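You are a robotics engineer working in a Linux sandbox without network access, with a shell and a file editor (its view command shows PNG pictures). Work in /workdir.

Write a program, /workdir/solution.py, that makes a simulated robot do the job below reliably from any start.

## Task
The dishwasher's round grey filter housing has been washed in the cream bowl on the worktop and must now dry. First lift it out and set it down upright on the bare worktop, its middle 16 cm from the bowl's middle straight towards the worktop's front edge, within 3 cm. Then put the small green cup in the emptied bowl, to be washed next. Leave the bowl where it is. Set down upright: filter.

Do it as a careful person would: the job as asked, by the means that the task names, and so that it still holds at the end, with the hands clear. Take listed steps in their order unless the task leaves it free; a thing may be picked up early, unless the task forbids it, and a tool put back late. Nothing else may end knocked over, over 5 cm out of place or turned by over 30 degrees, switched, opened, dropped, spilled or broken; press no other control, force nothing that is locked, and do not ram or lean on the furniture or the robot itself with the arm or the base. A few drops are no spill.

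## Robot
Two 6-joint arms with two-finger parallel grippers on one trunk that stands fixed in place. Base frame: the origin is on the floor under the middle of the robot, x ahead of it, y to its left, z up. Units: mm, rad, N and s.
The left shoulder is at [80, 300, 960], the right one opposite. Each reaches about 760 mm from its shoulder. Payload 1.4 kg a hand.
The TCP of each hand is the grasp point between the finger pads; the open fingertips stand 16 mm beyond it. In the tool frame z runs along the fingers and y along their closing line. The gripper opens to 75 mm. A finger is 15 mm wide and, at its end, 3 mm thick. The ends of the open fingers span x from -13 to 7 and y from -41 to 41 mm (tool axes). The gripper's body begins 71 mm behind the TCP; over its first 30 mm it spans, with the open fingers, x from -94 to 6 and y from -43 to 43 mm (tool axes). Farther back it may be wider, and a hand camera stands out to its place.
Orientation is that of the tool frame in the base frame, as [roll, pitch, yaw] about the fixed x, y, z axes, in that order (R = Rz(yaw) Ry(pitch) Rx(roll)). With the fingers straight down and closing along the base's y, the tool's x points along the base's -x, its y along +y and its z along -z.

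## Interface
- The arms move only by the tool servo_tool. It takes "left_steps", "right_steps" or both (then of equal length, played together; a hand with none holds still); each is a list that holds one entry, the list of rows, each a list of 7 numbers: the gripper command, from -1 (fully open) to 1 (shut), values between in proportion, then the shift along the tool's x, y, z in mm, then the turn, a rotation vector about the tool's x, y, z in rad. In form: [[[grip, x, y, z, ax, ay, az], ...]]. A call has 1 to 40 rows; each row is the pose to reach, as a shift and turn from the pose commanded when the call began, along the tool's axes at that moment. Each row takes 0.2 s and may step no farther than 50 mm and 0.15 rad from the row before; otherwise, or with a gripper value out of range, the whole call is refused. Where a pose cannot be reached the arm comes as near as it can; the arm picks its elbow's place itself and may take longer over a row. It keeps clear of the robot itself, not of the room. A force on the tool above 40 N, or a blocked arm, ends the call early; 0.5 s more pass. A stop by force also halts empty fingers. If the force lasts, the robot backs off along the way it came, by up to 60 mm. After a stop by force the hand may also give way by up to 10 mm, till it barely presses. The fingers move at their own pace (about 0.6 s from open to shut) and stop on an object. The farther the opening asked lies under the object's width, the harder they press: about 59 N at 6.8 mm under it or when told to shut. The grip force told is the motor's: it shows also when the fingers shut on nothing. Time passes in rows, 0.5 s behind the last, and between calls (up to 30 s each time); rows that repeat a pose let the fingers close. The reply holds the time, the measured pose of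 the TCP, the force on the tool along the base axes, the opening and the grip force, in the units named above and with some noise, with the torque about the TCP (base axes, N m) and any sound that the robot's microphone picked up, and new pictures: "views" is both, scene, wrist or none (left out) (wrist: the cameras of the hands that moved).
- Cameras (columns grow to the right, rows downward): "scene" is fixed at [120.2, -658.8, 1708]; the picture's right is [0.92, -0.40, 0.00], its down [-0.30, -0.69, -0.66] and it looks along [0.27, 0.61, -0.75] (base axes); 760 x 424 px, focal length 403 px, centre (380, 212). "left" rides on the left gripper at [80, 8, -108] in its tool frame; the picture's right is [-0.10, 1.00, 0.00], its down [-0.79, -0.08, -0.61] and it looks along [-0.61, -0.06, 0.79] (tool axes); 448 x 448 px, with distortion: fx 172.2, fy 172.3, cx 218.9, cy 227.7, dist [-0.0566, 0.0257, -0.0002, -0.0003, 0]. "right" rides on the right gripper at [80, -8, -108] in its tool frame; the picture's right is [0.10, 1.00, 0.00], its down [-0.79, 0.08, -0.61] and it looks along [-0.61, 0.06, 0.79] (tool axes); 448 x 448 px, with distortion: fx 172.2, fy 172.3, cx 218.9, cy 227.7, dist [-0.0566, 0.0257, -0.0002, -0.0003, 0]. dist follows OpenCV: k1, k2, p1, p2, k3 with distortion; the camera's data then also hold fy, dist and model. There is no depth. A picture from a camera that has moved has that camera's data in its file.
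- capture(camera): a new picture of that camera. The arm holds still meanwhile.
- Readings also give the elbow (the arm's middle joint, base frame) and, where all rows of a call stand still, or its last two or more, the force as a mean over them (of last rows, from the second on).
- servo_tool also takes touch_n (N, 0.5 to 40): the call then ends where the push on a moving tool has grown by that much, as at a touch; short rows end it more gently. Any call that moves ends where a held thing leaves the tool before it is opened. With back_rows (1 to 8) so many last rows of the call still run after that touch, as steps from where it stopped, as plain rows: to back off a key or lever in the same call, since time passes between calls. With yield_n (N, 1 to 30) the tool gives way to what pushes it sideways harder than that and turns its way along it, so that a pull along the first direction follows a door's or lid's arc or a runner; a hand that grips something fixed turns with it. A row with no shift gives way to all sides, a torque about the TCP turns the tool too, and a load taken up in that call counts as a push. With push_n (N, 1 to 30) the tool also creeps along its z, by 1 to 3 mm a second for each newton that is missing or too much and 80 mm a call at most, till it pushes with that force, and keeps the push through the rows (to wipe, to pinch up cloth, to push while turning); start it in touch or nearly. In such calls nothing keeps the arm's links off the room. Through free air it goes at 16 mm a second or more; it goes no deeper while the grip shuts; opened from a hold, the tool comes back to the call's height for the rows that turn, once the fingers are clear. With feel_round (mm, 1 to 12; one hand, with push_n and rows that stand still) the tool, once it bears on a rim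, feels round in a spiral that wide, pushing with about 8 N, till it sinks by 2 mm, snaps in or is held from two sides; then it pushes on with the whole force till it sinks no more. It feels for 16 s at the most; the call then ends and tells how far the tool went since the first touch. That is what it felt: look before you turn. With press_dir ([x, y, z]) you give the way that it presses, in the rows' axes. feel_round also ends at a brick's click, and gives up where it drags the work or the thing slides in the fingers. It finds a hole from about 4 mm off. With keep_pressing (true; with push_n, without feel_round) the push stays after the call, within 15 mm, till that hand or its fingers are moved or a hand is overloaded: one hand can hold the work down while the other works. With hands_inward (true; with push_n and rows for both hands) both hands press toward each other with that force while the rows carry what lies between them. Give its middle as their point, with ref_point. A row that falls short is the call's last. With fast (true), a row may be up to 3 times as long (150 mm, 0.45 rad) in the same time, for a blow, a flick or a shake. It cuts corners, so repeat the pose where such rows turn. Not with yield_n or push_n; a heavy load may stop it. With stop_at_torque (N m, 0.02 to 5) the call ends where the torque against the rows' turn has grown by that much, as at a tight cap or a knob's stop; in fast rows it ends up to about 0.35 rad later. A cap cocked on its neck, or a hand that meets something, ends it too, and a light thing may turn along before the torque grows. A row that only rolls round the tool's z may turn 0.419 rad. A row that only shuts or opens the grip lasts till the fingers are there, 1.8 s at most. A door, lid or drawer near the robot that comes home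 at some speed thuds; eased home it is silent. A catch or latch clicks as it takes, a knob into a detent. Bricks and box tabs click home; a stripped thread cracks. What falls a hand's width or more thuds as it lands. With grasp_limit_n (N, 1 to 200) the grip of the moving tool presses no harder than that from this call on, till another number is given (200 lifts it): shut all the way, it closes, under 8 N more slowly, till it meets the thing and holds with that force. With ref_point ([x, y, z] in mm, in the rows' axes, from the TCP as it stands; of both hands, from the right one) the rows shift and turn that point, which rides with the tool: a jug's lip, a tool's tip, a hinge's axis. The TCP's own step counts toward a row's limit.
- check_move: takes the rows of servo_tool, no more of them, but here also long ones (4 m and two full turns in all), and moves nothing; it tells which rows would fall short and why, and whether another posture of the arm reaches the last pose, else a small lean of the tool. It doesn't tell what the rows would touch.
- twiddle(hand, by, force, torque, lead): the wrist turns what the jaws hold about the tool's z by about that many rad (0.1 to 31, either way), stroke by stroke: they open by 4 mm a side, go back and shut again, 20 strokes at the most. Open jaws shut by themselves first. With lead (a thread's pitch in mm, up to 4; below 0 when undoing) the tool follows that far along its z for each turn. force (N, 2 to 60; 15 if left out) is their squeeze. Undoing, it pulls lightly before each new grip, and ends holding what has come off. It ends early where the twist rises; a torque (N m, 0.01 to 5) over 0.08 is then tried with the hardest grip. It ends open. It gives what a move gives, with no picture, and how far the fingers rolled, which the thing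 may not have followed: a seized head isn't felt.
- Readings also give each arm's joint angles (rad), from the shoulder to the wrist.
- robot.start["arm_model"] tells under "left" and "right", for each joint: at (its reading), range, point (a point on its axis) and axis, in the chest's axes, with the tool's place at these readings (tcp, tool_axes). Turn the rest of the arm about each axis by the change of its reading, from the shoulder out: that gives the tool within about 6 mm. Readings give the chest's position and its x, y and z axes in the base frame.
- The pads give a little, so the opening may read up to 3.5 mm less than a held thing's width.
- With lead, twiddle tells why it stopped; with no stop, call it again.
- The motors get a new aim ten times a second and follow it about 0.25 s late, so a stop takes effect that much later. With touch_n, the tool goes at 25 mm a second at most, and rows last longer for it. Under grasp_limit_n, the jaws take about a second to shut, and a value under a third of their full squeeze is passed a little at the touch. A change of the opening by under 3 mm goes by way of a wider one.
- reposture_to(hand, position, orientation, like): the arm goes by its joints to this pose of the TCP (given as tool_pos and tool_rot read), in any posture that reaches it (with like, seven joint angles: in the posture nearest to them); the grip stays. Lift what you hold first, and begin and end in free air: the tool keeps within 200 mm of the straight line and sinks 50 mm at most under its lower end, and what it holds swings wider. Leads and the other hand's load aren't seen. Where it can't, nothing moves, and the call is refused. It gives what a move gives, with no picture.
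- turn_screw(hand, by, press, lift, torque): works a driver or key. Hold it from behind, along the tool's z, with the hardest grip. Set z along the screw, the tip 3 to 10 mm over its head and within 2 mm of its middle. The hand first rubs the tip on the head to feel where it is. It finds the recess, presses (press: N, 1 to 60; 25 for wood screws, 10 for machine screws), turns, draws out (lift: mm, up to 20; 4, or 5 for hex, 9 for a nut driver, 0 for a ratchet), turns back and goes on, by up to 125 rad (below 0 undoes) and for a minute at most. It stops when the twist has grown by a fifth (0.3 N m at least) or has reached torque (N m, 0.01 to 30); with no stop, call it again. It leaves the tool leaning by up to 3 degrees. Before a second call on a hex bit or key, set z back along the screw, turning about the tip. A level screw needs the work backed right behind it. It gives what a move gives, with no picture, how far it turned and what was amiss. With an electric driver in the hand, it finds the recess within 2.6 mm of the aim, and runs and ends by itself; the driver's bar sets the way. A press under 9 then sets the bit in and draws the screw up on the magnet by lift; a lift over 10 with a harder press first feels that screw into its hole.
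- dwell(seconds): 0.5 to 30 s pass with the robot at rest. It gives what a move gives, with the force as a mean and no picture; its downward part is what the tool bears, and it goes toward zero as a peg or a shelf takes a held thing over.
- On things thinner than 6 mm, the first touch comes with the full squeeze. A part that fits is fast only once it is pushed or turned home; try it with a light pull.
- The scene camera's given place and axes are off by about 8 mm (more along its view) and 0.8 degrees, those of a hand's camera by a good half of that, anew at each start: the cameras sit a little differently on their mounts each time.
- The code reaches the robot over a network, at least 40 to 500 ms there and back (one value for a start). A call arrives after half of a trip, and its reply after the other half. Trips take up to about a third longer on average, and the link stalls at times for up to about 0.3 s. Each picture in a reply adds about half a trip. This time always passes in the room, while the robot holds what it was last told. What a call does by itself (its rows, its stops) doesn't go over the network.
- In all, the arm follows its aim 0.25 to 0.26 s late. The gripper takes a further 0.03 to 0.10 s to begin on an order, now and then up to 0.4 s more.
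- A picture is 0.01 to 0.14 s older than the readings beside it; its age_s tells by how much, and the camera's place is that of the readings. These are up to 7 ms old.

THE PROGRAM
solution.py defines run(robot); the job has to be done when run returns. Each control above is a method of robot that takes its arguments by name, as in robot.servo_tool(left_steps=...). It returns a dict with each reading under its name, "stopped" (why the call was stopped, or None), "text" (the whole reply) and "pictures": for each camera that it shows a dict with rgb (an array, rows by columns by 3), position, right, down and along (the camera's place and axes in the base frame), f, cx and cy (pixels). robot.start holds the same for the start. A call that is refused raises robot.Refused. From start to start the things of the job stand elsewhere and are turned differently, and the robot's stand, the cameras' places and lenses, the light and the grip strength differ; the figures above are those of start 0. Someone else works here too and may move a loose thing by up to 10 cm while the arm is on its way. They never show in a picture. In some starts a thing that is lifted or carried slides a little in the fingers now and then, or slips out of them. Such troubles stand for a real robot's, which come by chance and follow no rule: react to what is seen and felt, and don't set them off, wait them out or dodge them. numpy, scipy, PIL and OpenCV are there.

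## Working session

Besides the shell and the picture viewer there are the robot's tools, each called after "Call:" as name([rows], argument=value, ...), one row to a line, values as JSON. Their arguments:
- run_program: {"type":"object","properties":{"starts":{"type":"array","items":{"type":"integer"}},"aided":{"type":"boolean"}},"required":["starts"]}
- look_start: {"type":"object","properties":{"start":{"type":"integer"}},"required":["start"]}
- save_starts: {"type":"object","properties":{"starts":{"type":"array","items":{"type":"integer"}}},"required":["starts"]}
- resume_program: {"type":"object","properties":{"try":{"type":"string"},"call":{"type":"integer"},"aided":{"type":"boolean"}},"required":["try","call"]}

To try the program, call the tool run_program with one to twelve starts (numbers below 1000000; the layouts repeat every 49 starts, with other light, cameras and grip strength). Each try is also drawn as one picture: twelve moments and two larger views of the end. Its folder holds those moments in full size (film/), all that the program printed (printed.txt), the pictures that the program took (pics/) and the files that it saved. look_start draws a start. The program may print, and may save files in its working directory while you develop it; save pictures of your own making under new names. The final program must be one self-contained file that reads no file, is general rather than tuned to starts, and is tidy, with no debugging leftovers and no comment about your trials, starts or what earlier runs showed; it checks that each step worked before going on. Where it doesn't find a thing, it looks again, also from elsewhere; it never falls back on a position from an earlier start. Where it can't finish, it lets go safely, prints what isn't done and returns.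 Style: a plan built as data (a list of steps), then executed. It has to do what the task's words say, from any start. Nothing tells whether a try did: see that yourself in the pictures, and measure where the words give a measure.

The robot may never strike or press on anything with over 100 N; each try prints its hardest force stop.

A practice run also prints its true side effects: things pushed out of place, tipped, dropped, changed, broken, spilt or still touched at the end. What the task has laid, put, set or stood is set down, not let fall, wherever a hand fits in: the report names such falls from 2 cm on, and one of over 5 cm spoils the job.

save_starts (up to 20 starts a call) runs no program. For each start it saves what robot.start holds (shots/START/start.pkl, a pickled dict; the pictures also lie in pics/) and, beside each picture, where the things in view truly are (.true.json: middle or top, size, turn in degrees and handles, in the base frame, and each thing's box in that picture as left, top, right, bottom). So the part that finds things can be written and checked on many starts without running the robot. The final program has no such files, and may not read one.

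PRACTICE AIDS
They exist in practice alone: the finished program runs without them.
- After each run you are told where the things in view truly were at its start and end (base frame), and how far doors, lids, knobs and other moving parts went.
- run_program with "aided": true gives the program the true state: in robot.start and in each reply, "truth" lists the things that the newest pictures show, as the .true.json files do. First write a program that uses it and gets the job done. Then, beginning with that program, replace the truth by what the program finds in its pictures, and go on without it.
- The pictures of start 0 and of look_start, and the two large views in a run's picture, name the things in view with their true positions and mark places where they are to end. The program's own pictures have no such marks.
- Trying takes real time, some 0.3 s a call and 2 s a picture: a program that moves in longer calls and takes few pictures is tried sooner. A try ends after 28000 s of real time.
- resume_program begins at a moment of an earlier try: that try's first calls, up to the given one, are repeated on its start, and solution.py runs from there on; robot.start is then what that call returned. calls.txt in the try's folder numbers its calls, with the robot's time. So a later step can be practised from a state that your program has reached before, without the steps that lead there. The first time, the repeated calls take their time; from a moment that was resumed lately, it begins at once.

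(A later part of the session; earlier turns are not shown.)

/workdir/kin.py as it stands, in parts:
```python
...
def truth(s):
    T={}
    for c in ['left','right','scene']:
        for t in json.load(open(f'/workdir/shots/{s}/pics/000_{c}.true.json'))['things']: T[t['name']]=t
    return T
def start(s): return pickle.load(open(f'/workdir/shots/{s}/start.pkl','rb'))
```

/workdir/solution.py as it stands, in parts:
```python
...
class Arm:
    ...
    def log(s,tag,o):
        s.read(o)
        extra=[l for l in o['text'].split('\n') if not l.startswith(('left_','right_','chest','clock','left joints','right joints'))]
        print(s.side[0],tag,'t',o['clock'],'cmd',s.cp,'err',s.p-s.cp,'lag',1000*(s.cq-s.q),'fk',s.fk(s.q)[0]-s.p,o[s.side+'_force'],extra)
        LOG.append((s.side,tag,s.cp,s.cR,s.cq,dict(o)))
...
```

Call:
run_program(starts=[33,4,0,29], aided=true)

```text
start 33: the program ran to its end; ended at 69 s after 37 calls; force stops 0; side effects: none; picture: runs/005_start33/film.png
truly, at the start (base frame, mm): dishwasher filter middle [711.0, 250.0, 968.0], turned -90.0 degrees; kitchen unit worktop top [689.0, 383.0, 910.0], turned -90.0 degrees; used espresso cup middle [538.0, -197.0, 938.0], turned -146.0 degrees; used cereal bowl middle [711.0, 250.0, 944.0], turned -90.0 degrees; dishwasher start button middle [349.0, -170.0, 828.0], slid to -0.0 (shut 0.0, open 3.0); dishwasher program button middle [349.0, -50.0, 828.0], slid to -0.0 (shut 0.0, open 3.0)
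truly, at the end (base frame, mm): dishwasher filter middle [711.0, 250.0, 968.0], turned -90.0 degrees; used espresso cup middle [538.0, -197.0, 938.0], turned -146.0 degrees; used cereal bowl middle [711.0, 250.0, 944.0], turned -90.0 degrees; used teaspoon middle [665.0, -110.0, 917.0], turned -82.0 degrees; tall beer glass middle [685.0, -340.0, 1032.0], turned -90.0 degrees; used tumbler middle [750.0, -250.0, 956.0], turned -90.0 degrees; tablet dish middle [690.0, -470.0, 935.0], turned -90.0 degrees; used tall glass middle [820.0, -350.0, 985.0], turned -90.0 degrees
truly, parts that move: dishwasher start button slides from 0 (shut) to 3 (open) mm: -0 at the start, -0 to -0 on the way, -0 at the end; dishwasher program button slides from 0 (shut) to 3 (open) mm: -0 at the start, -0 to -0 on the way, -0 at the end
 [ 610.2  297.9 1137.5] err [ 3.8 -0.9 -2.2] lag [ -6.1  -5.9  -2.2  15.4 -10.9 -10.1] fk [ 0.2 -0.3 -0.1] [7.0, 0.9, 3.7] []
no ik [ 611.7  307.3 1123.3]
no ik [ 640.1  291.  1100.4]
no ik [ 668.4  274.6 1077.4]
no ik [ 611.7  307.3 1133.3]
l bowl55,0,20,140 t 41.1 cmd [ 603.2  210.8 1123.3] err [-0.1  0.5  3.2] lag [ 3.   4.8  0.   1.3  7.3 -6. ] fk [ 0.  -0.2 -0.8] [-5.6, 2.1, -3.7] []
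no ik [ 634.   222.  1100.4]
no ik [ 664.8  233.2 1077.4]
no ik [ 603.2  210.8 1133.3]
no ik [ 622.4  265.6 1150.2]
no ik [ 647.7  261.2 1119.6]
no ik [ 673.   256.7 1089. ]
no ik [ 622.4  265.6 1160.2]
l mid t 45.0 cmd [ 380.  200. 1130.] err [ 0.1 -0.8  1.8] lag [ -3.7 -11.7  21.8 -17.5  -5.1  -5. ] fk [0.2 0.1 0.1] [2.9, -0.8, 3.5] []
l cup160 t 48.2 cmd [ 447.1 -102.5 1076.8] err [-1.8  4.1  2.1] lag [  3.9  14.7 -12.3  -5.9   3.9   3. ] fk [ 0.1  0.  -0.4] [-3.7, 4.5, -2.8] []
l cup120 t 49.7 cmd [ 469.9 -126.2 1053.8] err [-2.3  4.4  0.9] lag [  1.9  17.8 -21.4  -3.    3.9   3. ] fk [-0.6 -0.5 -0.2] [-3.0, 4.3, -1.8] []
l cup80 t 51.2 cmd [ 492.6 -149.8 1030.9] err [-0.3  1.9  4.6] lag [  1.9  26.2 -36.9  26.1   3.9   3. ] fk [-0.4 -0.2  0.3] [-2.2, 1.3, -0.7] []
l out t 53.1 cmd [ 447.1 -102.5 1096.8] err [ 3.8 -2.5 -3.3] lag [  1.9 -16.3  10.1   8.6   3.9   3. ] fk [-0.1 -0.5  0.1] [3.3, -2.6, 1.2] []
l home t 56.9 cmd [ 330.  300. 1110.] err [5.1 0.4 0.8] lag [  0.  -14.8  12.2   7.3   1.9   7.1] fk [ 0.1 -0.4 -0.2] [1.6, -1.7, 2.5] []
no ik [ 484.3 -208.6 1097.8]
r cup25,0,90 t 60.0 cmd [ 500.8 -205.  1061.6] err [-0.6 -1.5  1.5] lag [ 1.3  6.7 -4.4 -0.1 -3.  -1.8] fk [-0.4  0.2  0.1] [-7.0, -0.5, -3.5] []
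r cup25,0,50 t 61.5 cmd [ 517.3 -201.5 1025.3] err [-0.7 -1.2  8. ] lag [ 1.3 11.8 11.8 -9.5 -3.  -1.8] fk [-0.3 -0.   0.2] [-1.4, -0.4, 1.9] []
no ik [ 484.3 -208.6 1097.8]
no ik [ 512.3 -245.6 1097.8]
no ik [ 520.2 -230.6 1061.6]
no ik [ 528.1 -215.7 1025.3]
no ik [ 512.3 -245.6 1097.8]
r cup45,-30,130 t 64.4 cmd [ 450.5 -168.8 1071.9] err [ 1.4 -0.2 -1.8] lag [ 4.1 -8.2  4.8 -2.   7.   7.7] fk [-0.2 -0.1 -0.2] [3.7, 2.0, 2.7] []
r cup45,-30,90 t 65.9 cmd [ 477.4 -177.5 1043.6] err [-1.8  0.3  5.8] lag [-3.4 14.8  0.3 -3.1 -6.1 -2.8] fk [-0.1 -0.5  0.4] [-0.6, 0.3, 1.3] []
r cup45,-30,50 t 67.4 cmd [ 504.3 -186.2 1015.3] err [-2.   0.4  5.9] lag [-4.  16.3 -5.5  2.3 -6.5 -3.3] fk [ 0.3 -0.  -0.3] [-0.5, 0.4, 2.2] []
r out t 69.1 cmd [ 450.5 -168.8 1071.9] err [ 2.7 -0.1 -6. ] lag [  7.1  -6.2 -16.3  20.    8.    8.7] fk [-0.1 -0.8 -0.4] [0.8, -0.5, -0.9] []

start 4: the program ran to its end; ended at 83 s after 43 calls; force stops 0; side effects: none; picture: runs/005_start4/film.png
truly, at the start (base frame, mm): dishwasher filter middle [670.0, 137.0, 968.0], turned -90.0 degrees; kitchen unit worktop top [739.0, 233.0, 910.0], turned -90.0 degrees; used espresso cup middle [489.0, -232.0, 938.0], turned -28.0 degrees; used cereal bowl middle [670.0, 137.0, 944.0], turned -90.0 degrees; dishwasher start button middle [399.0, -320.0, 828.0], slid to -0.0 (shut 0.0, open 3.0); dishwasher power button middle [399.0, 10.0, 828.0], slid to -0.0 (shut 0.0, open 3.0); used teaspoon middle [715.0, -260.0, 917.0], turned -82.0 degrees; cutlery drawer middle [651.0, 504.0, 751.0], slid to 0.0 (shut 0.0, open 420.0)
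truly, at the end (base frame, mm): dishwasher filter middle [670.0, 137.0, 968.0], turned -90.0 degrees; kitchen unit worktop top [739.0, 233.0, 910.0], turned -90.0 degrees; used espresso cup middle [489.0, -232.0, 938.0], turned -28.0 degrees; used cereal bowl middle [670.0, 137.0, 944.0], turned -90.0 degrees; dishwasher start button middle [399.0, -320.0, 828.0], slid to -0.0 (shut 0.0, open 3.0); used teaspoon middle [715.0, -260.0, 917.0], turned -82.0 degrees; tall beer glass middle [735.0, -490.0, 1032.0], turned -90.0 degrees
truly, parts that move: dishwasher start button slides from 0 (shut) to 3 (open) mm: -0 at the start, -0 to -0 on the way, -0 at the end; dishwasher power button slides from 0 (shut) to 3 (open) mm: -0 at the start, -0 to -0 on the way, -0 at the end; cutlery drawer slides from 0 (shut) to 420 (open) mm: 0 at the start, 0 to 0 on the way, 0 at the end
0.9, 3.8] []
no ik [ 562.2   97.8 1123.3]
no ik [ 593.   109.  1100.4]
no ik [ 623.8  120.2 1077.4]
no ik [ 562.2   97.8 1133.3]
no ik [ 581.4  152.6 1150.2]
no ik [ 606.7  148.2 1119.6]
no ik [ 632.   143.7 1089. ]
no ik [ 581.4  152.6 1160.2]
l mid t 50.9 cmd [ 380.  200. 1130.] err [ 3.  -1.   0.7] lag [ 0.2 -0.6 -5.5 19.2  5.9  4.6] fk [-0.1 -0.4  0. ] [4.4, 1.4, 4.7] []
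l cup160 t 54.4 cmd [ 406.7 -130.  1076.8] err [-3.5  3.9 -1.5] lag [  0.1  17.9 -23.9  -2.3   3.8   7. ] fk [-0.1  0.2  0.6] [0.3, 1.4, -0.7] []
l cup120 t 55.9 cmd [ 427.3 -155.5 1053.8] err [-3.9  4.8 -1.4] lag [  0.1  20.1 -28.9  -3.5   1.8   5. ] fk [-0.   0.1 -0. ] [-4.2, 4.4, -2.0] []
l cup80 t 57.4 cmd [ 447.9 -181.  1030.9] err [-2.5  1.7  3.1] lag [ -1.9  16.7 -17.4   2.4  -2.2   3. ] fk [ 0.1  0.2 -0. ] [-6.1, 5.2, -2.6] []
l out t 59.3 cmd [ 406.7 -130.  1096.8] err [ 3.3 -4.1 -1.8] lag [  0.1 -23.7  27.4  -2.1   3.8   7. ] fk [-0.  -0.3  0. ] [4.8, -4.5, 2.8] []
l home t 63.3 cmd [ 330.  300. 1110.] err [ 2.9 -0.2  1.9] lag [-3.1 -7.6 11.9  2.7 -3.2 -3. ] fk [ 0.2 -0.2  0. ] [2.0, -0.4, 2.5] []
r cup25,0,130 t 65.8 cmd [ 434.7 -240.6 1097.8] err [-1.6 -1.3  0.8] lag [  2.1  12.3 -13.9   6.7  -0.2  -2. ] fk [0.1 0.3 0.1] [-4.7, -1.1, -4.1] []
r cup25,0,90 t 67.3 cmd [ 451.4 -238.  1061.6] err [-1.9 -1.   4.7] lag [ 2.1 14.6 -2.  -0.5 -0.2 -2. ] fk [ 0.1 -0.   0.1] [0.5, -0.6, 3.3] []
r cup25,0,50 t 68.8 cmd [ 468.1 -235.3 1025.3] err [-0.6 -0.6  5.5] lag [ 2.1 10.5  6.1 -4.5 -0.2 -2. ] fk [ 0.1 -0.3  0.2] [-0.3, -0.4, 1.8] []
r out t 70.5 cmd [ 434.7 -240.6 1097.8] err [ 2.4  0.3 -6. ] lag [  0.1 -11.7  -8.8   6.7  -0.2  -2. ] fk [-0.3  0.1 -0.3] [0.1, -0.4, -2.0] []
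no ik [ 460.7 -279.1 1097.8]
no ik [ 469.4 -264.6 1061.6]
r cup25,50,50 t 73.7 cmd [ 478.1 -250.1 1025.3] err [-0.6 -0.3  3.5] lag [-1.9 10.7 -1.5  1.7 -7.4 -4.1] fk [-0.1 -0.1  0.3] [2.6, 0.8, 1.3] []
no ik [ 460.7 -279.1 1097.8]
r cup45,-30,130 t 78.0 cmd [ 403.2 -199.1 1071.9] err [ 1.3 -0.8 -1.3] lag [  8.6 -11.2  10.5  -7.5  12.9   7.3] fk [ 0.1  0.2 -0.2] [3.1, 1.0, 1.2] []
r cup45,-30,90 t 79.5 cmd [ 429.6 -209.2 1043.6] err [-1.2 -0.4  4.9] lag [ -1.1   7.2   8.9 -10.5  -3.2  -3.3] fk [ 0.1 -0.  -0.1] [0.5, 1.4, 2.1] []
r cup45,-30,50 t 81.1 cmd [ 456.  -219.3 1015.3] err [-1.8 -0.5  4.2] lag [-1.7 11.9  1.7 -7.4 -3.1 -4.8] fk [0.  0.2 0.3] [-0.2, 0.5, 1.0] []
r out t 82.8 cmd [ 403.2 -199.1 1071.9] err [ 1.5 -1.4 -6.2] lag [  9.6  -4.2 -15.5  15.5  15.9  11.2] fk [-0.1  0.7  0.2] [-0.5, -0.8, -1.9] []

start 0: the program ran to its end; ended at 72 s after 40 calls; force stops 0; side effects: none; picture: runs/005_start0/film.png
truly, at the start (base frame, mm): dishwasher filter middle [585.0, 50.0, 968.0], turned -90.0 degrees; kitchen unit worktop top [689.0, 183.0, 910.0], turned -90.0 degrees; used espresso cup middle [550.0, -202.0, 938.0], turned -85.0 degrees; used cereal bowl middle [585.0, 50.0, 944.0], turned -90.0 degrees; dishwasher start button middle [349.0, -370.0, 828.0], slid to -0.0 (shut 0.0, open 3.0); dishwasher program button middle [349.0, -250.0, 828.0], slid to -0.0 (shut 0.0, open 3.0); dishwasher power button middle [349.0, -40.0, 828.0], slid to -0.0 (shut 0.0, open 3.0); used mug middle [500.0, 652.0, 957.0], turned -90.0 degrees; cutlery drawer middle [601.0, 454.0, 751.0], slid to 0.0 (shut 0.0, open 420.0)
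truly, at the end (base frame, mm): dishwasher filter middle [585.0, 50.0, 968.0], turned -90.0 degrees; kitchen unit worktop top [689.0, 183.0, 910.0], turned -90.0 degrees; used espresso cup middle [550.0, -202.0, 938.0], turned -85.0 degrees; used cereal bowl middle [585.0, 50.0, 944.0], turned -90.0 degrees; used teaspoon middle [665.0, -310.0, 917.0], turned -82.0 degrees; used tumbler middle [750.0, -450.0, 956.0], turned -90.0 degrees; used mug middle [500.0, 652.0, 957.0], turned -90.0 degrees; tall beer glass middle [685.0, -540.0, 1032.0], turned -90.0 degrees
truly, parts that move: dishwasher start button slides from 0 (shut) to 3 (open) mm: -0 at the start, -0 to -0 on the way, -0 at the end; dishwasher program button slides from 0 (shut) to 3 (open) mm: -0 at the start, -0 to -0 on the way, -0 at the end; dishwasher power button slides from 0 (shut) to 3 (open) mm: -0 at the start, -0 to -0 on the way, -0 at the end; cutlery drawer slides from 0 (shut) to 420 (open) mm: 0 at the start, 0 to 0 on the way, 0 at the end
 -1.9 -18.3   3.9  -2.1] fk [ 0.1  0.3 -0.2] [-3.9, 2.3, -2.4] []
l bowl55,0,-30,60 t 44.0 cmd [ 542.4   74.6 1077.4] err [-3.3  2.  -0.2] lag [  2.4   6.9  -3.1 -16.4   3.4   2.2] fk [-0.1  0.4 -0.3] [-4.7, 3.0, -2.8] []
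l out t 45.6 cmd [ 485.7  107.3 1133.3] err [ 3.8 -3.9  2. ] lag [ -6.6 -20.7  32.1  -6.8  -6.   -9.4] fk [-0.1 -0.4  0.6] [3.6, -1.4, 3.1] []
no ik [ 477.2   10.8 1123.3]
no ik [ 508.    22.  1100.4]
no ik [ 538.8   33.2 1077.4]
no ik [ 477.2   10.8 1133.3]
no ik [ 496.4   65.6 1150.2]
no ik [ 521.7   61.2 1119.6]
no ik [ 547.    56.7 1089. ]
no ik [ 496.4   65.6 1160.2]
l mid t 48.2 cmd [ 380.  200. 1130.] err [ 2.1 -0.6 -0.2] lag [-1.2 -2.8 -2.1 10.4 -1.2 -5.7] fk [-0.1 -0.4  0.1] [2.8, -1.4, 1.9] []
l cup160 t 51.4 cmd [ 458.4 -108.2 1076.8] err [-0.9  1.9  2.2] lag [  1.5  -2.3  16.3 -23.3   3.8   2. ] fk [-0.2 -0.2 -0.7] [-4.4, 4.7, -2.6] []
l cup120 t 52.8 cmd [ 481.3 -131.7 1053.8] err [0.7 0.6 4.8] lag [  1.5  -5.4  27.2 -20.    1.8   2. ] fk [-0.2 -0.  -0.1] [-4.3, 5.2, -2.6] []
l cup80 t 54.4 cmd [ 504.2 -155.1 1030.9] err [-0.   0.8  6.8] lag [-0.5  9.2  6.  -2.6  1.7  3. ] fk [-0.7 -0.7  0.9] [-6.3, 6.5, -3.0] []
l out t 56.2 cmd [ 458.4 -108.2 1096.8] err [ 4.5 -3.6 -2.7] lag [  1.5 -28.5  34.3  -6.2  -0.2   2. ] fk [ 0.2  0.2 -0.2] [5.6, -4.3, 3.0] []
l home t 60.2 cmd [ 330.  300. 1110.] err [ 2.  -2.6  0.8] lag [-10.   -5.5   6.9   2.6  -3.2  -5. ] fk [0.2 0.2 0.1] [2.9, -1.4, 3.3] []
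no ik [ 496.1 -212.8 1097.8]
r cup25,0,90 t 63.6 cmd [ 512.7 -209.5 1061.6] err [-1.  -0.7  1.4] lag [  2.4  18.2 -26.3  15.3  -0.3  -2.1] fk [ 0.2 -0.5  0.2] [-5.7, -0.7, -3.6] []
r cup25,0,50 t 65.1 cmd [ 529.3 -206.1 1025.3] err [-0.9 -0.6  6.2] lag [  2.4   8.   12.3 -10.1  -0.3  -2.1] fk [-0.1 -0.7  0.5] [0.1, -0.9, 1.6] []
no ik [ 496.1 -212.8 1097.8]
no ik [ 523.6 -250.2 1097.8]
no ik [ 531.7 -235.4 1061.6]
no ik [ 539.9 -220.5 1025.3]
no ik [ 523.6 -250.2 1097.8]
r cup45,-30,130 t 67.8 cmd [ 462.9 -172.6 1071.9] err [ 1.  -0.6 -1.5] lag [ 5.3 -8.9  9.2 -8.5 10.2  8. ] fk [-0.3  0.  -0.2] [3.6, 1.3, 2.9] []
r cup45,-30,90 t 69.2 cmd [ 489.7 -181.6 1043.6] err [-1.9  1.3  4.3] lag [-5.3  9.1  4.2 -6.9 -4.8 -6.4] fk [ 0.1 -0.1  0.5] [0.3, 0.6, 1.2] []
r cup45,-30,50 t 70.7 cmd [ 516.5 -190.7 1015.3] err [-2.1  1.   5.2] lag [-3.3 11.3  1.4 -6.3 -3.4 -5.4] fk [ 0.3 -0.4 -0.2] [0.0, 0.6, 2.0] []
r out t 72.3 cmd [ 462.9 -172.5 1071.9] err [ 1.6  1.5 -6.8] lag [  0.3 -14.8  -5.    5.6   7.2   3. ] fk [-0.   0.2 -0.6] [-0.7, -0.9, -3.0] []

start 29: the program ran to its end; ended at 88 s after 47 calls; force stops 0; side effects: none; picture: runs/005_start29/film.png
truly, at the start (base frame, mm): dishwasher filter middle [626.0, 200.0, 968.0], turned -90.0 degrees; kitchen unit worktop top [739.0, 333.0, 910.0], turned -90.0 degrees; used espresso cup middle [501.0, -205.0, 938.0], turned 34.0 degrees; used cereal bowl middle [626.0, 200.0, 944.0], turned -90.0 degrees; dishwasher power button middle [399.0, 110.0, 828.0], slid to -0.0 (shut 0.0, open 3.0); dishwasher program button middle [399.0, -100.0, 828.0], slid to -0.0 (shut 0.0, open 3.0); used teaspoon middle [715.0, -160.0, 917.0], turned -82.0 degrees; kitchen unit cupboard door middle [429.0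, -502.0, 510.0], turned to 0.0 degrees (shut 0.0, open 94.0)
truly, at the end (base frame, mm): dishwasher filter middle [626.0, 200.0, 968.0], turned -90.0 degrees; kitchen unit worktop top [739.0, 333.0, 910.0], turned -90.0 degrees; used espresso cup middle [501.0, -205.0, 938.0], turned 34.0 degrees; used cereal bowl middle [626.0, 200.0, 944.0], turned -90.0 degrees; dishwasher start button middle [399.0, -220.0, 828.0], slid to -0.0 (shut 0.0, open 3.0); used teaspoon middle [715.0, -160.0, 917.0], turned -82.0 degrees; tall beer glass middle [735.0, -390.0, 1032.0], turned -90.0 degrees; used tumbler middle [800.0, -300.0, 956.0], turned -90.0 degrees
truly, parts that move: dishwasher power button slides from 0 (shut) to 3 (open) mm: -0 at the start, -0 to -0 on the way, -0 at the end; dishwasher program button slides from 0 (shut) to 3 (open) mm: -0 at the start, -0 to -0 on the way, -0 at the end; kitchen unit cupboard door turns from 0 (shut) to 94 (open) degrees: 0 at the start, 0 to 0 on the way, 0 at the end; dishwasher start button slides from 0 (shut) to 3 (open) mm: -0 at the start, -0 to -0 on the way, -0 at the end
, -3.4] []
l out t 53.4 cmd [ 518.2  160.8 1133.3] err [ 1.7 -1.3 -7.4] lag [  3.2  -5.3 -15.5  12.3  14.3   4. ] fk [ 0.3 -0.2  0.3] [-1.1, 1.0, -3.0] []
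no ik [ 537.4  215.6 1150.2]
no ik [ 562.7  211.2 1119.6]
no ik [ 588.   206.7 1089. ]
no ik [ 537.4  215.6 1160.2]
l mid t 56.3 cmd [ 380.  200. 1130.] err [ 0.6 -0.1 -1.2] lag [ 0.3 -6.5  3.6 -4.6 -3.1 -7.4] fk [-0.   0.2 -0.2] [2.2, 0.1, 2.2] []
l cup160 t 59.5 cmd [ 414.8 -106.3 1076.8] err [-2.5  3.   0.5] lag [ 2.9 10.5 -8.7 -9.2 10.8  1.9] fk [-0.2 -0.1 -0.3] [-3.5, 5.2, -1.7] []
l cup120 t 60.9 cmd [ 436.3 -130.9 1053.8] err [-2.3  2.5  1.7] lag [  2.9   9.   -3.4 -12.1   8.8   1.9] fk [ 0.3  0.2 -0.2] [-4.4, 5.7, -3.1] []
l cup80 t 62.4 cmd [ 457.9 -155.6 1030.9] err [-0.9  1.2  3.7] lag [ 2.9  8.6 -1.7 -3.3  8.8  1.9] fk [0.2 0.1 0. ] [-5.4, 5.0, -2.4] []
l out t 64.2 cmd [ 414.8 -106.3 1096.8] err [ 3.1 -2.6 -4.3] lag [  4.9 -15.2   6.9   6.   10.8   1.9] fk [0.1 0.4 0.2] [3.6, -2.7, 1.2] []
l home t 68.0 cmd [ 330.  300. 1110.] err [ 4.3 -2.7  0.5] lag [-10.1 -12.7  10.4   5.2  -2.3  -0.2] fk [-0.1  0.3 -0.1] [1.3, -1.7, 2.7] []
r cup25,0,130 t 70.7 cmd [ 447.3 -216.6 1097.8] err [-0.1 -1.7  1.5] lag [  4.2  11.  -12.5   9.7  -0.3  -1.9] fk [-0.2  0.  -0.2] [-4.9, -1.5, -4.3] []
r cup25,0,90 t 72.1 cmd [ 463.8 -213.  1061.6] err [-0.9 -1.7  4.4] lag [ 4.2  6.9  9.6 -9.2 -0.3 -1.9] fk [-0.2 -0.3  0.5] [1.4, -0.7, 2.1] []
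r cup25,0,50 t 73.5 cmd [ 480.3 -209.5 1025.3] err [-1.2 -1.5  6.1] lag [ 3.2 11.5  5.1 -7.5 -0.3 -1.9] fk [-0.1 -0.1 -0.3] [0.2, -1.1, 2.5] []
r out t 75.5 cmd [ 447.3 -216.6 1097.8] err [ 2.  -0.5 -7.2] lag [  3.2  -6.9 -20.6  13.7   1.7  -1.9] fk [ 0.   0.1 -0.3] [0.0, -1.5, -1.7] []
no ik [ 475.3 -253.6 1097.8]
no ik [ 483.2 -238.6 1061.6]
r cup25,50,50 t 78.7 cmd [ 491.1 -223.7 1025.3] err [-1.5  1.   5.4] lag [-3.9 14.1 -2.1  0.6 -4.5 -4.9] fk [ 0.  -0.1 -0.2] [-2.0, 0.4, 0.0] []
no ik [ 475.3 -253.6 1097.8]
r cup45,-30,130 t 83.0 cmd [ 413.5 -176.8 1071.9] err [ 0.9 -0.8 -2.4] lag [ 5.2 -7.1  2.3 -2.6  4.6  3.3] fk [ 0.  -0.2  0.3] [3.2, 2.2, 3.7] []
r cup45,-30,90 t 84.5 cmd [ 440.4 -185.5 1043.6] err [-0.7  0.4  6.2] lag [-3.3  9.8  6.6 -6.2 -6.5 -6.6] fk [-0.2 -0.3 -0.5] [-0.8, 0.8, 1.3] []
r cup45,-30,50 t 86.0 cmd [ 467.3 -194.2 1015.3] err [-0.6  0.8  6.5] lag [-4.4 10.9  7.3 -5.4 -6.5 -5.6] fk [0.2 0.1 0.2] [-0.8, 1.9, 1.7] []
r out t 87.6 cmd [ 413.5 -176.8 1071.9] err [ 1.5 -0.6 -5.1] lag [ 7.2 -7.1 -8.6  9.4  8.6  7.3] fk [ 0.1 -0.3  0.1] [0.4, -0.2, -2.0] []
```

```bash
cd /workdir; cat > mont.py <<'E'
import numpy as np, cv2
def mont(ims,cols,path='/workdir/view/z.png',labels=None):
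    h=max(i.shape[0] for i in ims);w=max(i.shape[1] for i in ims);rows=-(-len(ims)//cols)
    W=np.zeros((h*rows,w*cols,3),np.uint8)
    for k,i in enumerate(ims):
        if i.ndim==2: i=np.dstack([i]*3)
        W[(k//cols)*h:(k//cols)*h+i.shape[0],(k%cols)*w:(k%cols)*w+i.shape[1]]=i
        if labels: cv2.putText(W,str(labels[k]),((k%cols)*w+3,(k//cols)*h+14),0,0.45,(255,255,0),1)
    cv2.imwrite(path,W[:,:,::-1])
E
python3 - <<'E'
import pickle,cv2
from mont import mont
ims=[];lab=[]
for s in (29,4):
  L=pickle.load(open(f'runs/005_start{s}/log.pkl','rb'))
  for side,tag,p,R,q,o in L:
    if side in o.get('pictures',{}):
        if s==4 and not tag.endswith(('60','50','80')): continue
        if s==29 and tag.endswith(('140','160','130','up')): continue
        ims.append(o['pictures'][side]['rgb'][60:360,60:380]);lab.append(f'{s} {side[0]} {tag}')
mont(ims[:20],5,labels=lab)
E
```

```text
(no output)
```

View /workdir/view/z.png

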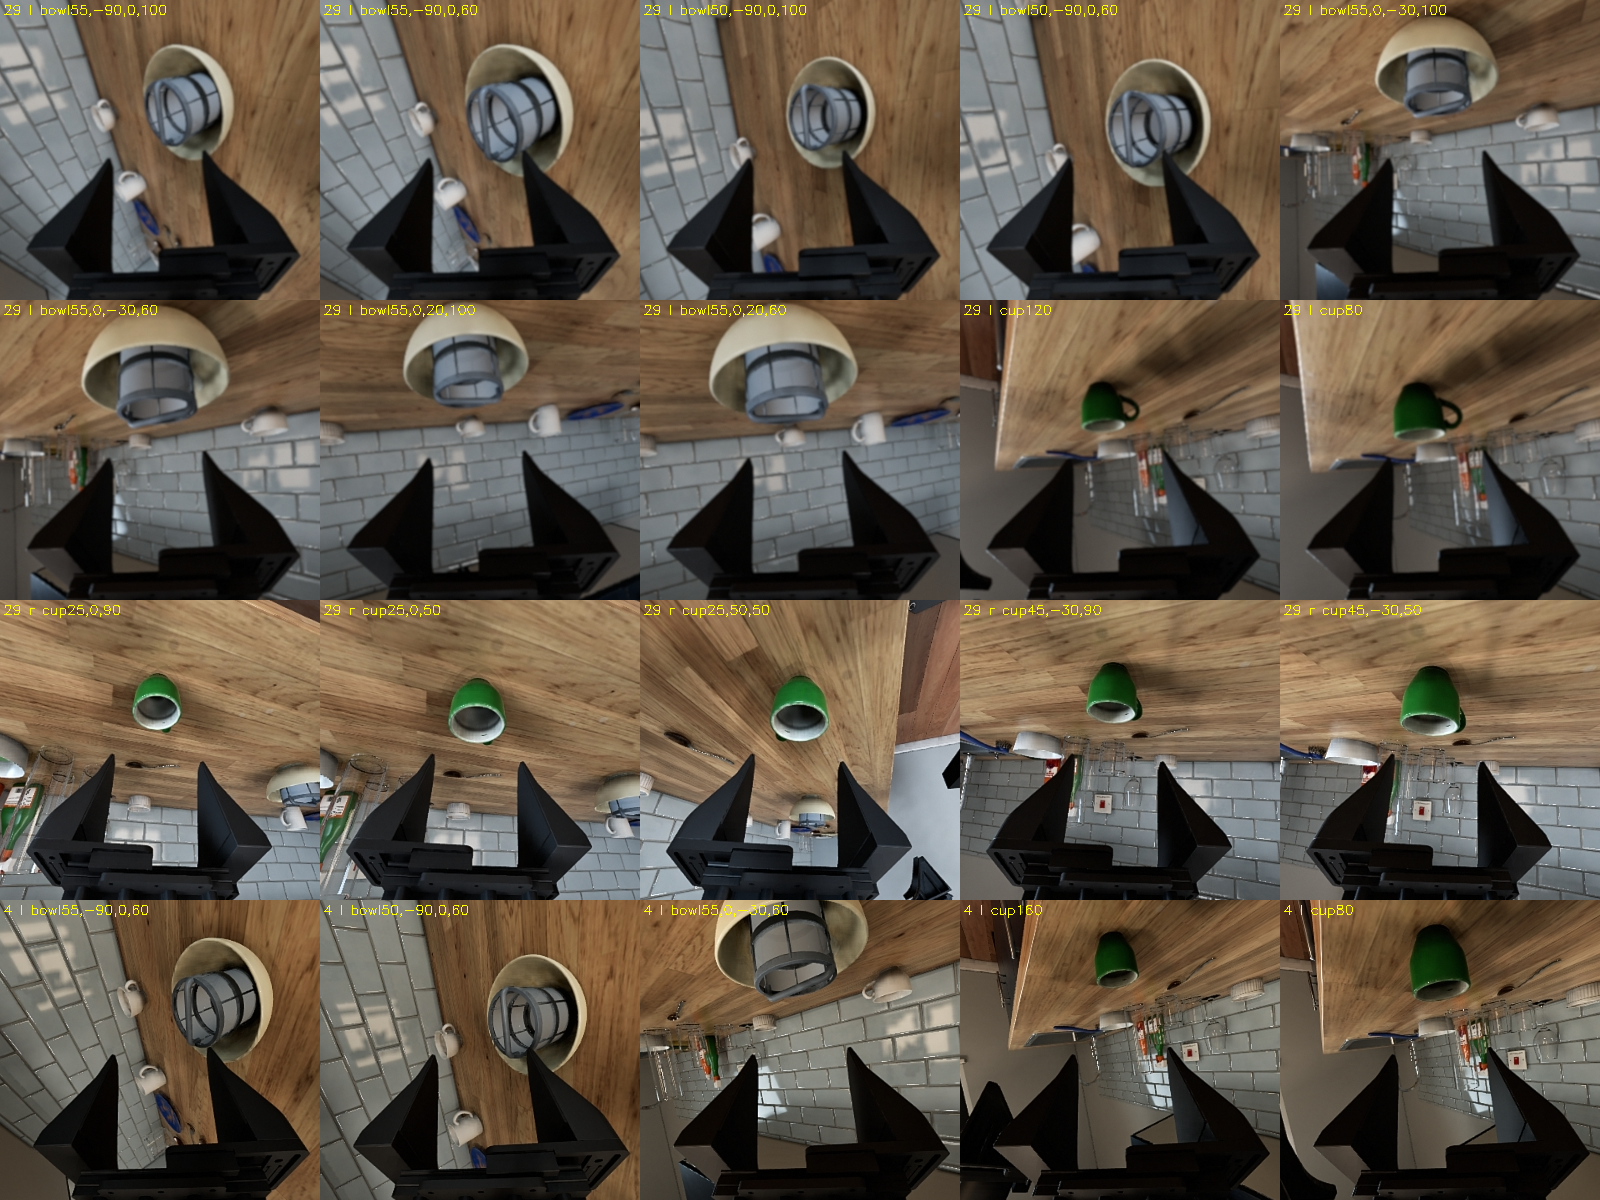

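```bash
cd /workdir; python3 - <<'E'
import pickle,cv2,numpy as np
from mont import mont
def get(s,tag):
    for side,t,p,R,q,o in pickle.load(open(f'runs/005_start{s}/log.pkl','rb')):
        if t==tag: return o['pictures'][side]['rgb']
ims=[]
for s,tag,x,y in((29,'bowl50,-90,0,60',258,185),(29,'bowl55,0,-30,60',215,110),(4,'bowl55,-90,0,60',278,165),(29,'cup80',208,170),(0,'cup80',215,160),(33,'cup25,0,50',215,175)):
    h=80 if 'bowl' in tag else 55
    im=get(s,tag)[y-h:y+h,x-h:x+h]; im=(255*(im/255.)**0.7).astype(np.uint8)
    ims.append(cv2.resize(im,(520,520),interpolation=cv2.INTER_CUBIC))
mont(ims,3)
E
```

```text
(no output)
```

View /workdir/view/z.png

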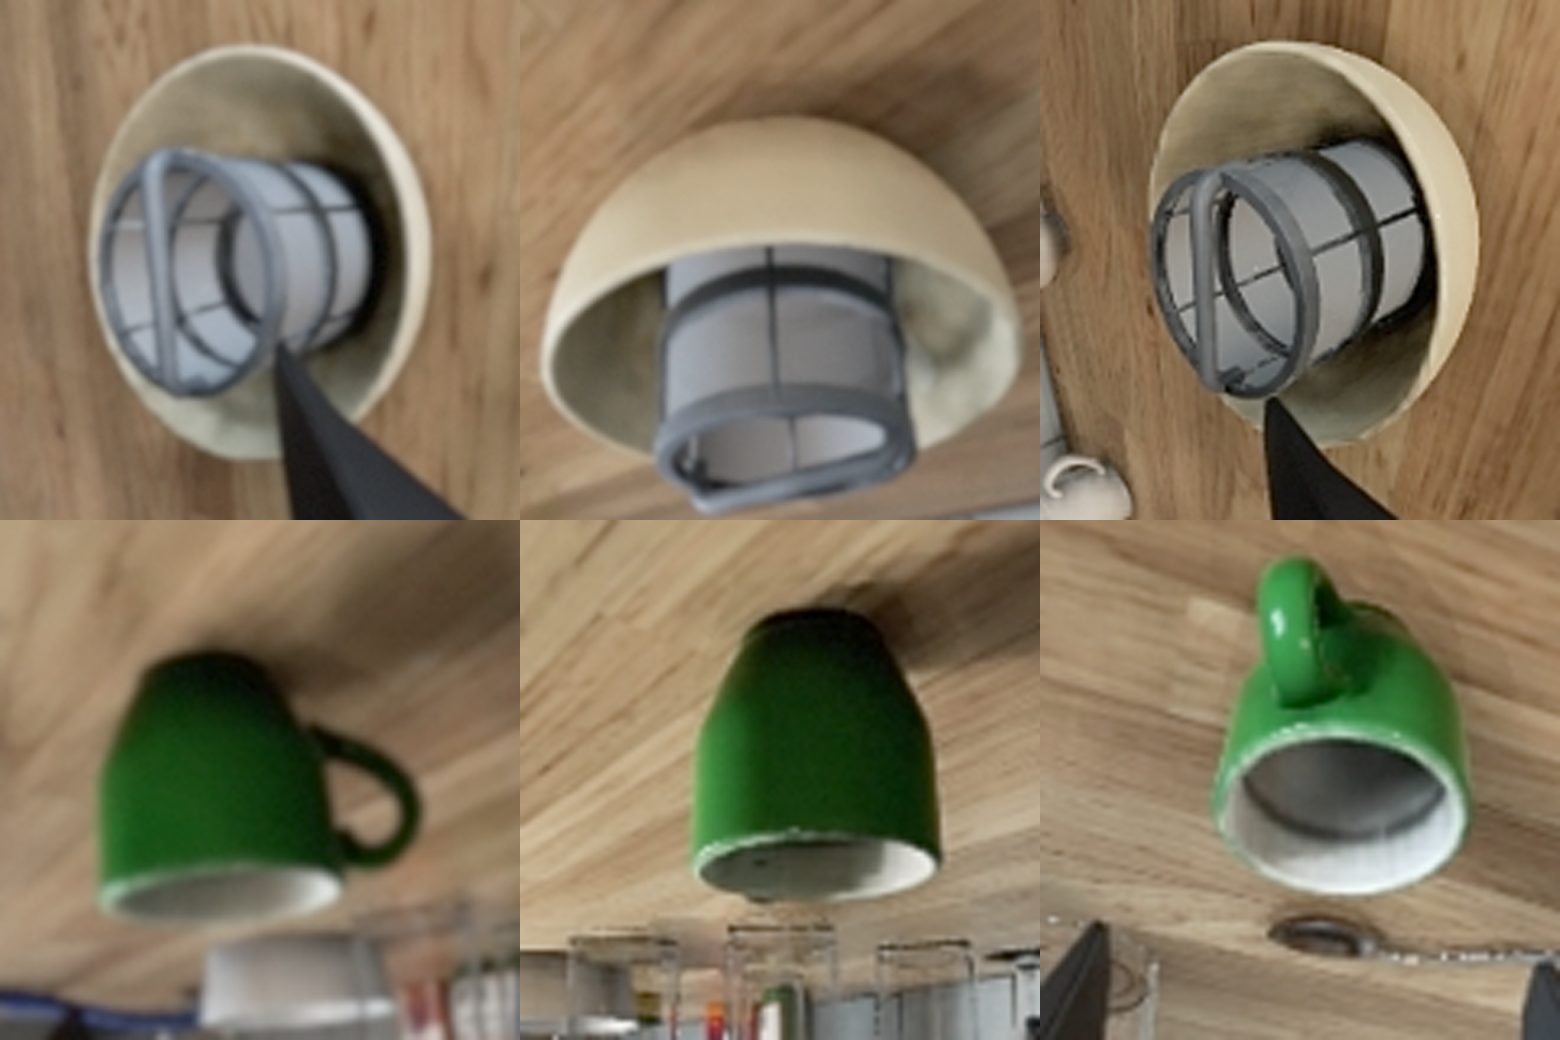

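```bash
cd /workdir; python3 - <<'E'
import pickle,cv2,numpy as np
from mont import mont
from kin import *
np.set_printoptions(precision=2,suppress=True,linewidth=200)
def proj(p,X):
    d=np.atleast_2d(X)-p['position'];z=d@p['along']
    return np.c_[p['cx']+p['f']*(d@p['right'])/z,p['cy']+p['f']*(d@p['down'])/z]
ims=[];rows=[]
for s in range(40):
    p=start(s)['pictures']['scene'];T=truth(s)
    im=p['rgb'].astype(np.float32); L=np.log(cv2.GaussianBlur(im,(0,0),0.7)+6)
    u=L[...,0]-L[...,1];v=L[...,2]-L[...,1]
    g=np.array([[x,y,910] for x in range(420,850,15) for y in range(-200,400,15)])
    q=proj(p,g).astype(int);q=q[(q[:,0]>=0)&(q[:,0]<760)&(q[:,1]>=0)&(q[:,1]<424)]
    w=np.array([np.median(a[q[:,1],q[:,0]]) for a in (u,v,L[...,1])]);rows.append(w)
    b=proj(p,T['used cereal bowl']['centre'])[0].astype(int)
    vis=np.dstack([np.clip(128+(u-w[0]+.15)*400,0,255),np.clip(128+(L[...,1]-w[2])*60,0,255),np.clip(128+(v-w[1]-.25)*250,0,255)]).astype(np.uint8)
    pad=lambda a:np.pad(a,((60,60),(60,60),(0,0)))[b[1]:b[1]+120,b[0]:b[0]+120]
    ims+=[pad(p['rgb']),pad(vis)]
rows=np.array(rows);print(rows.min(0),rows.max(0),rows.mean(0),rows.std(0))
mont([cv2.resize(i,(160,160)) for i in ims],10)
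E
```

```text
[ 0.17 -0.49  4.34] [ 0.31 -0.24  4.85] [ 0.24 -0.34  4.57] [0.03 0.05 0.1 ]
```

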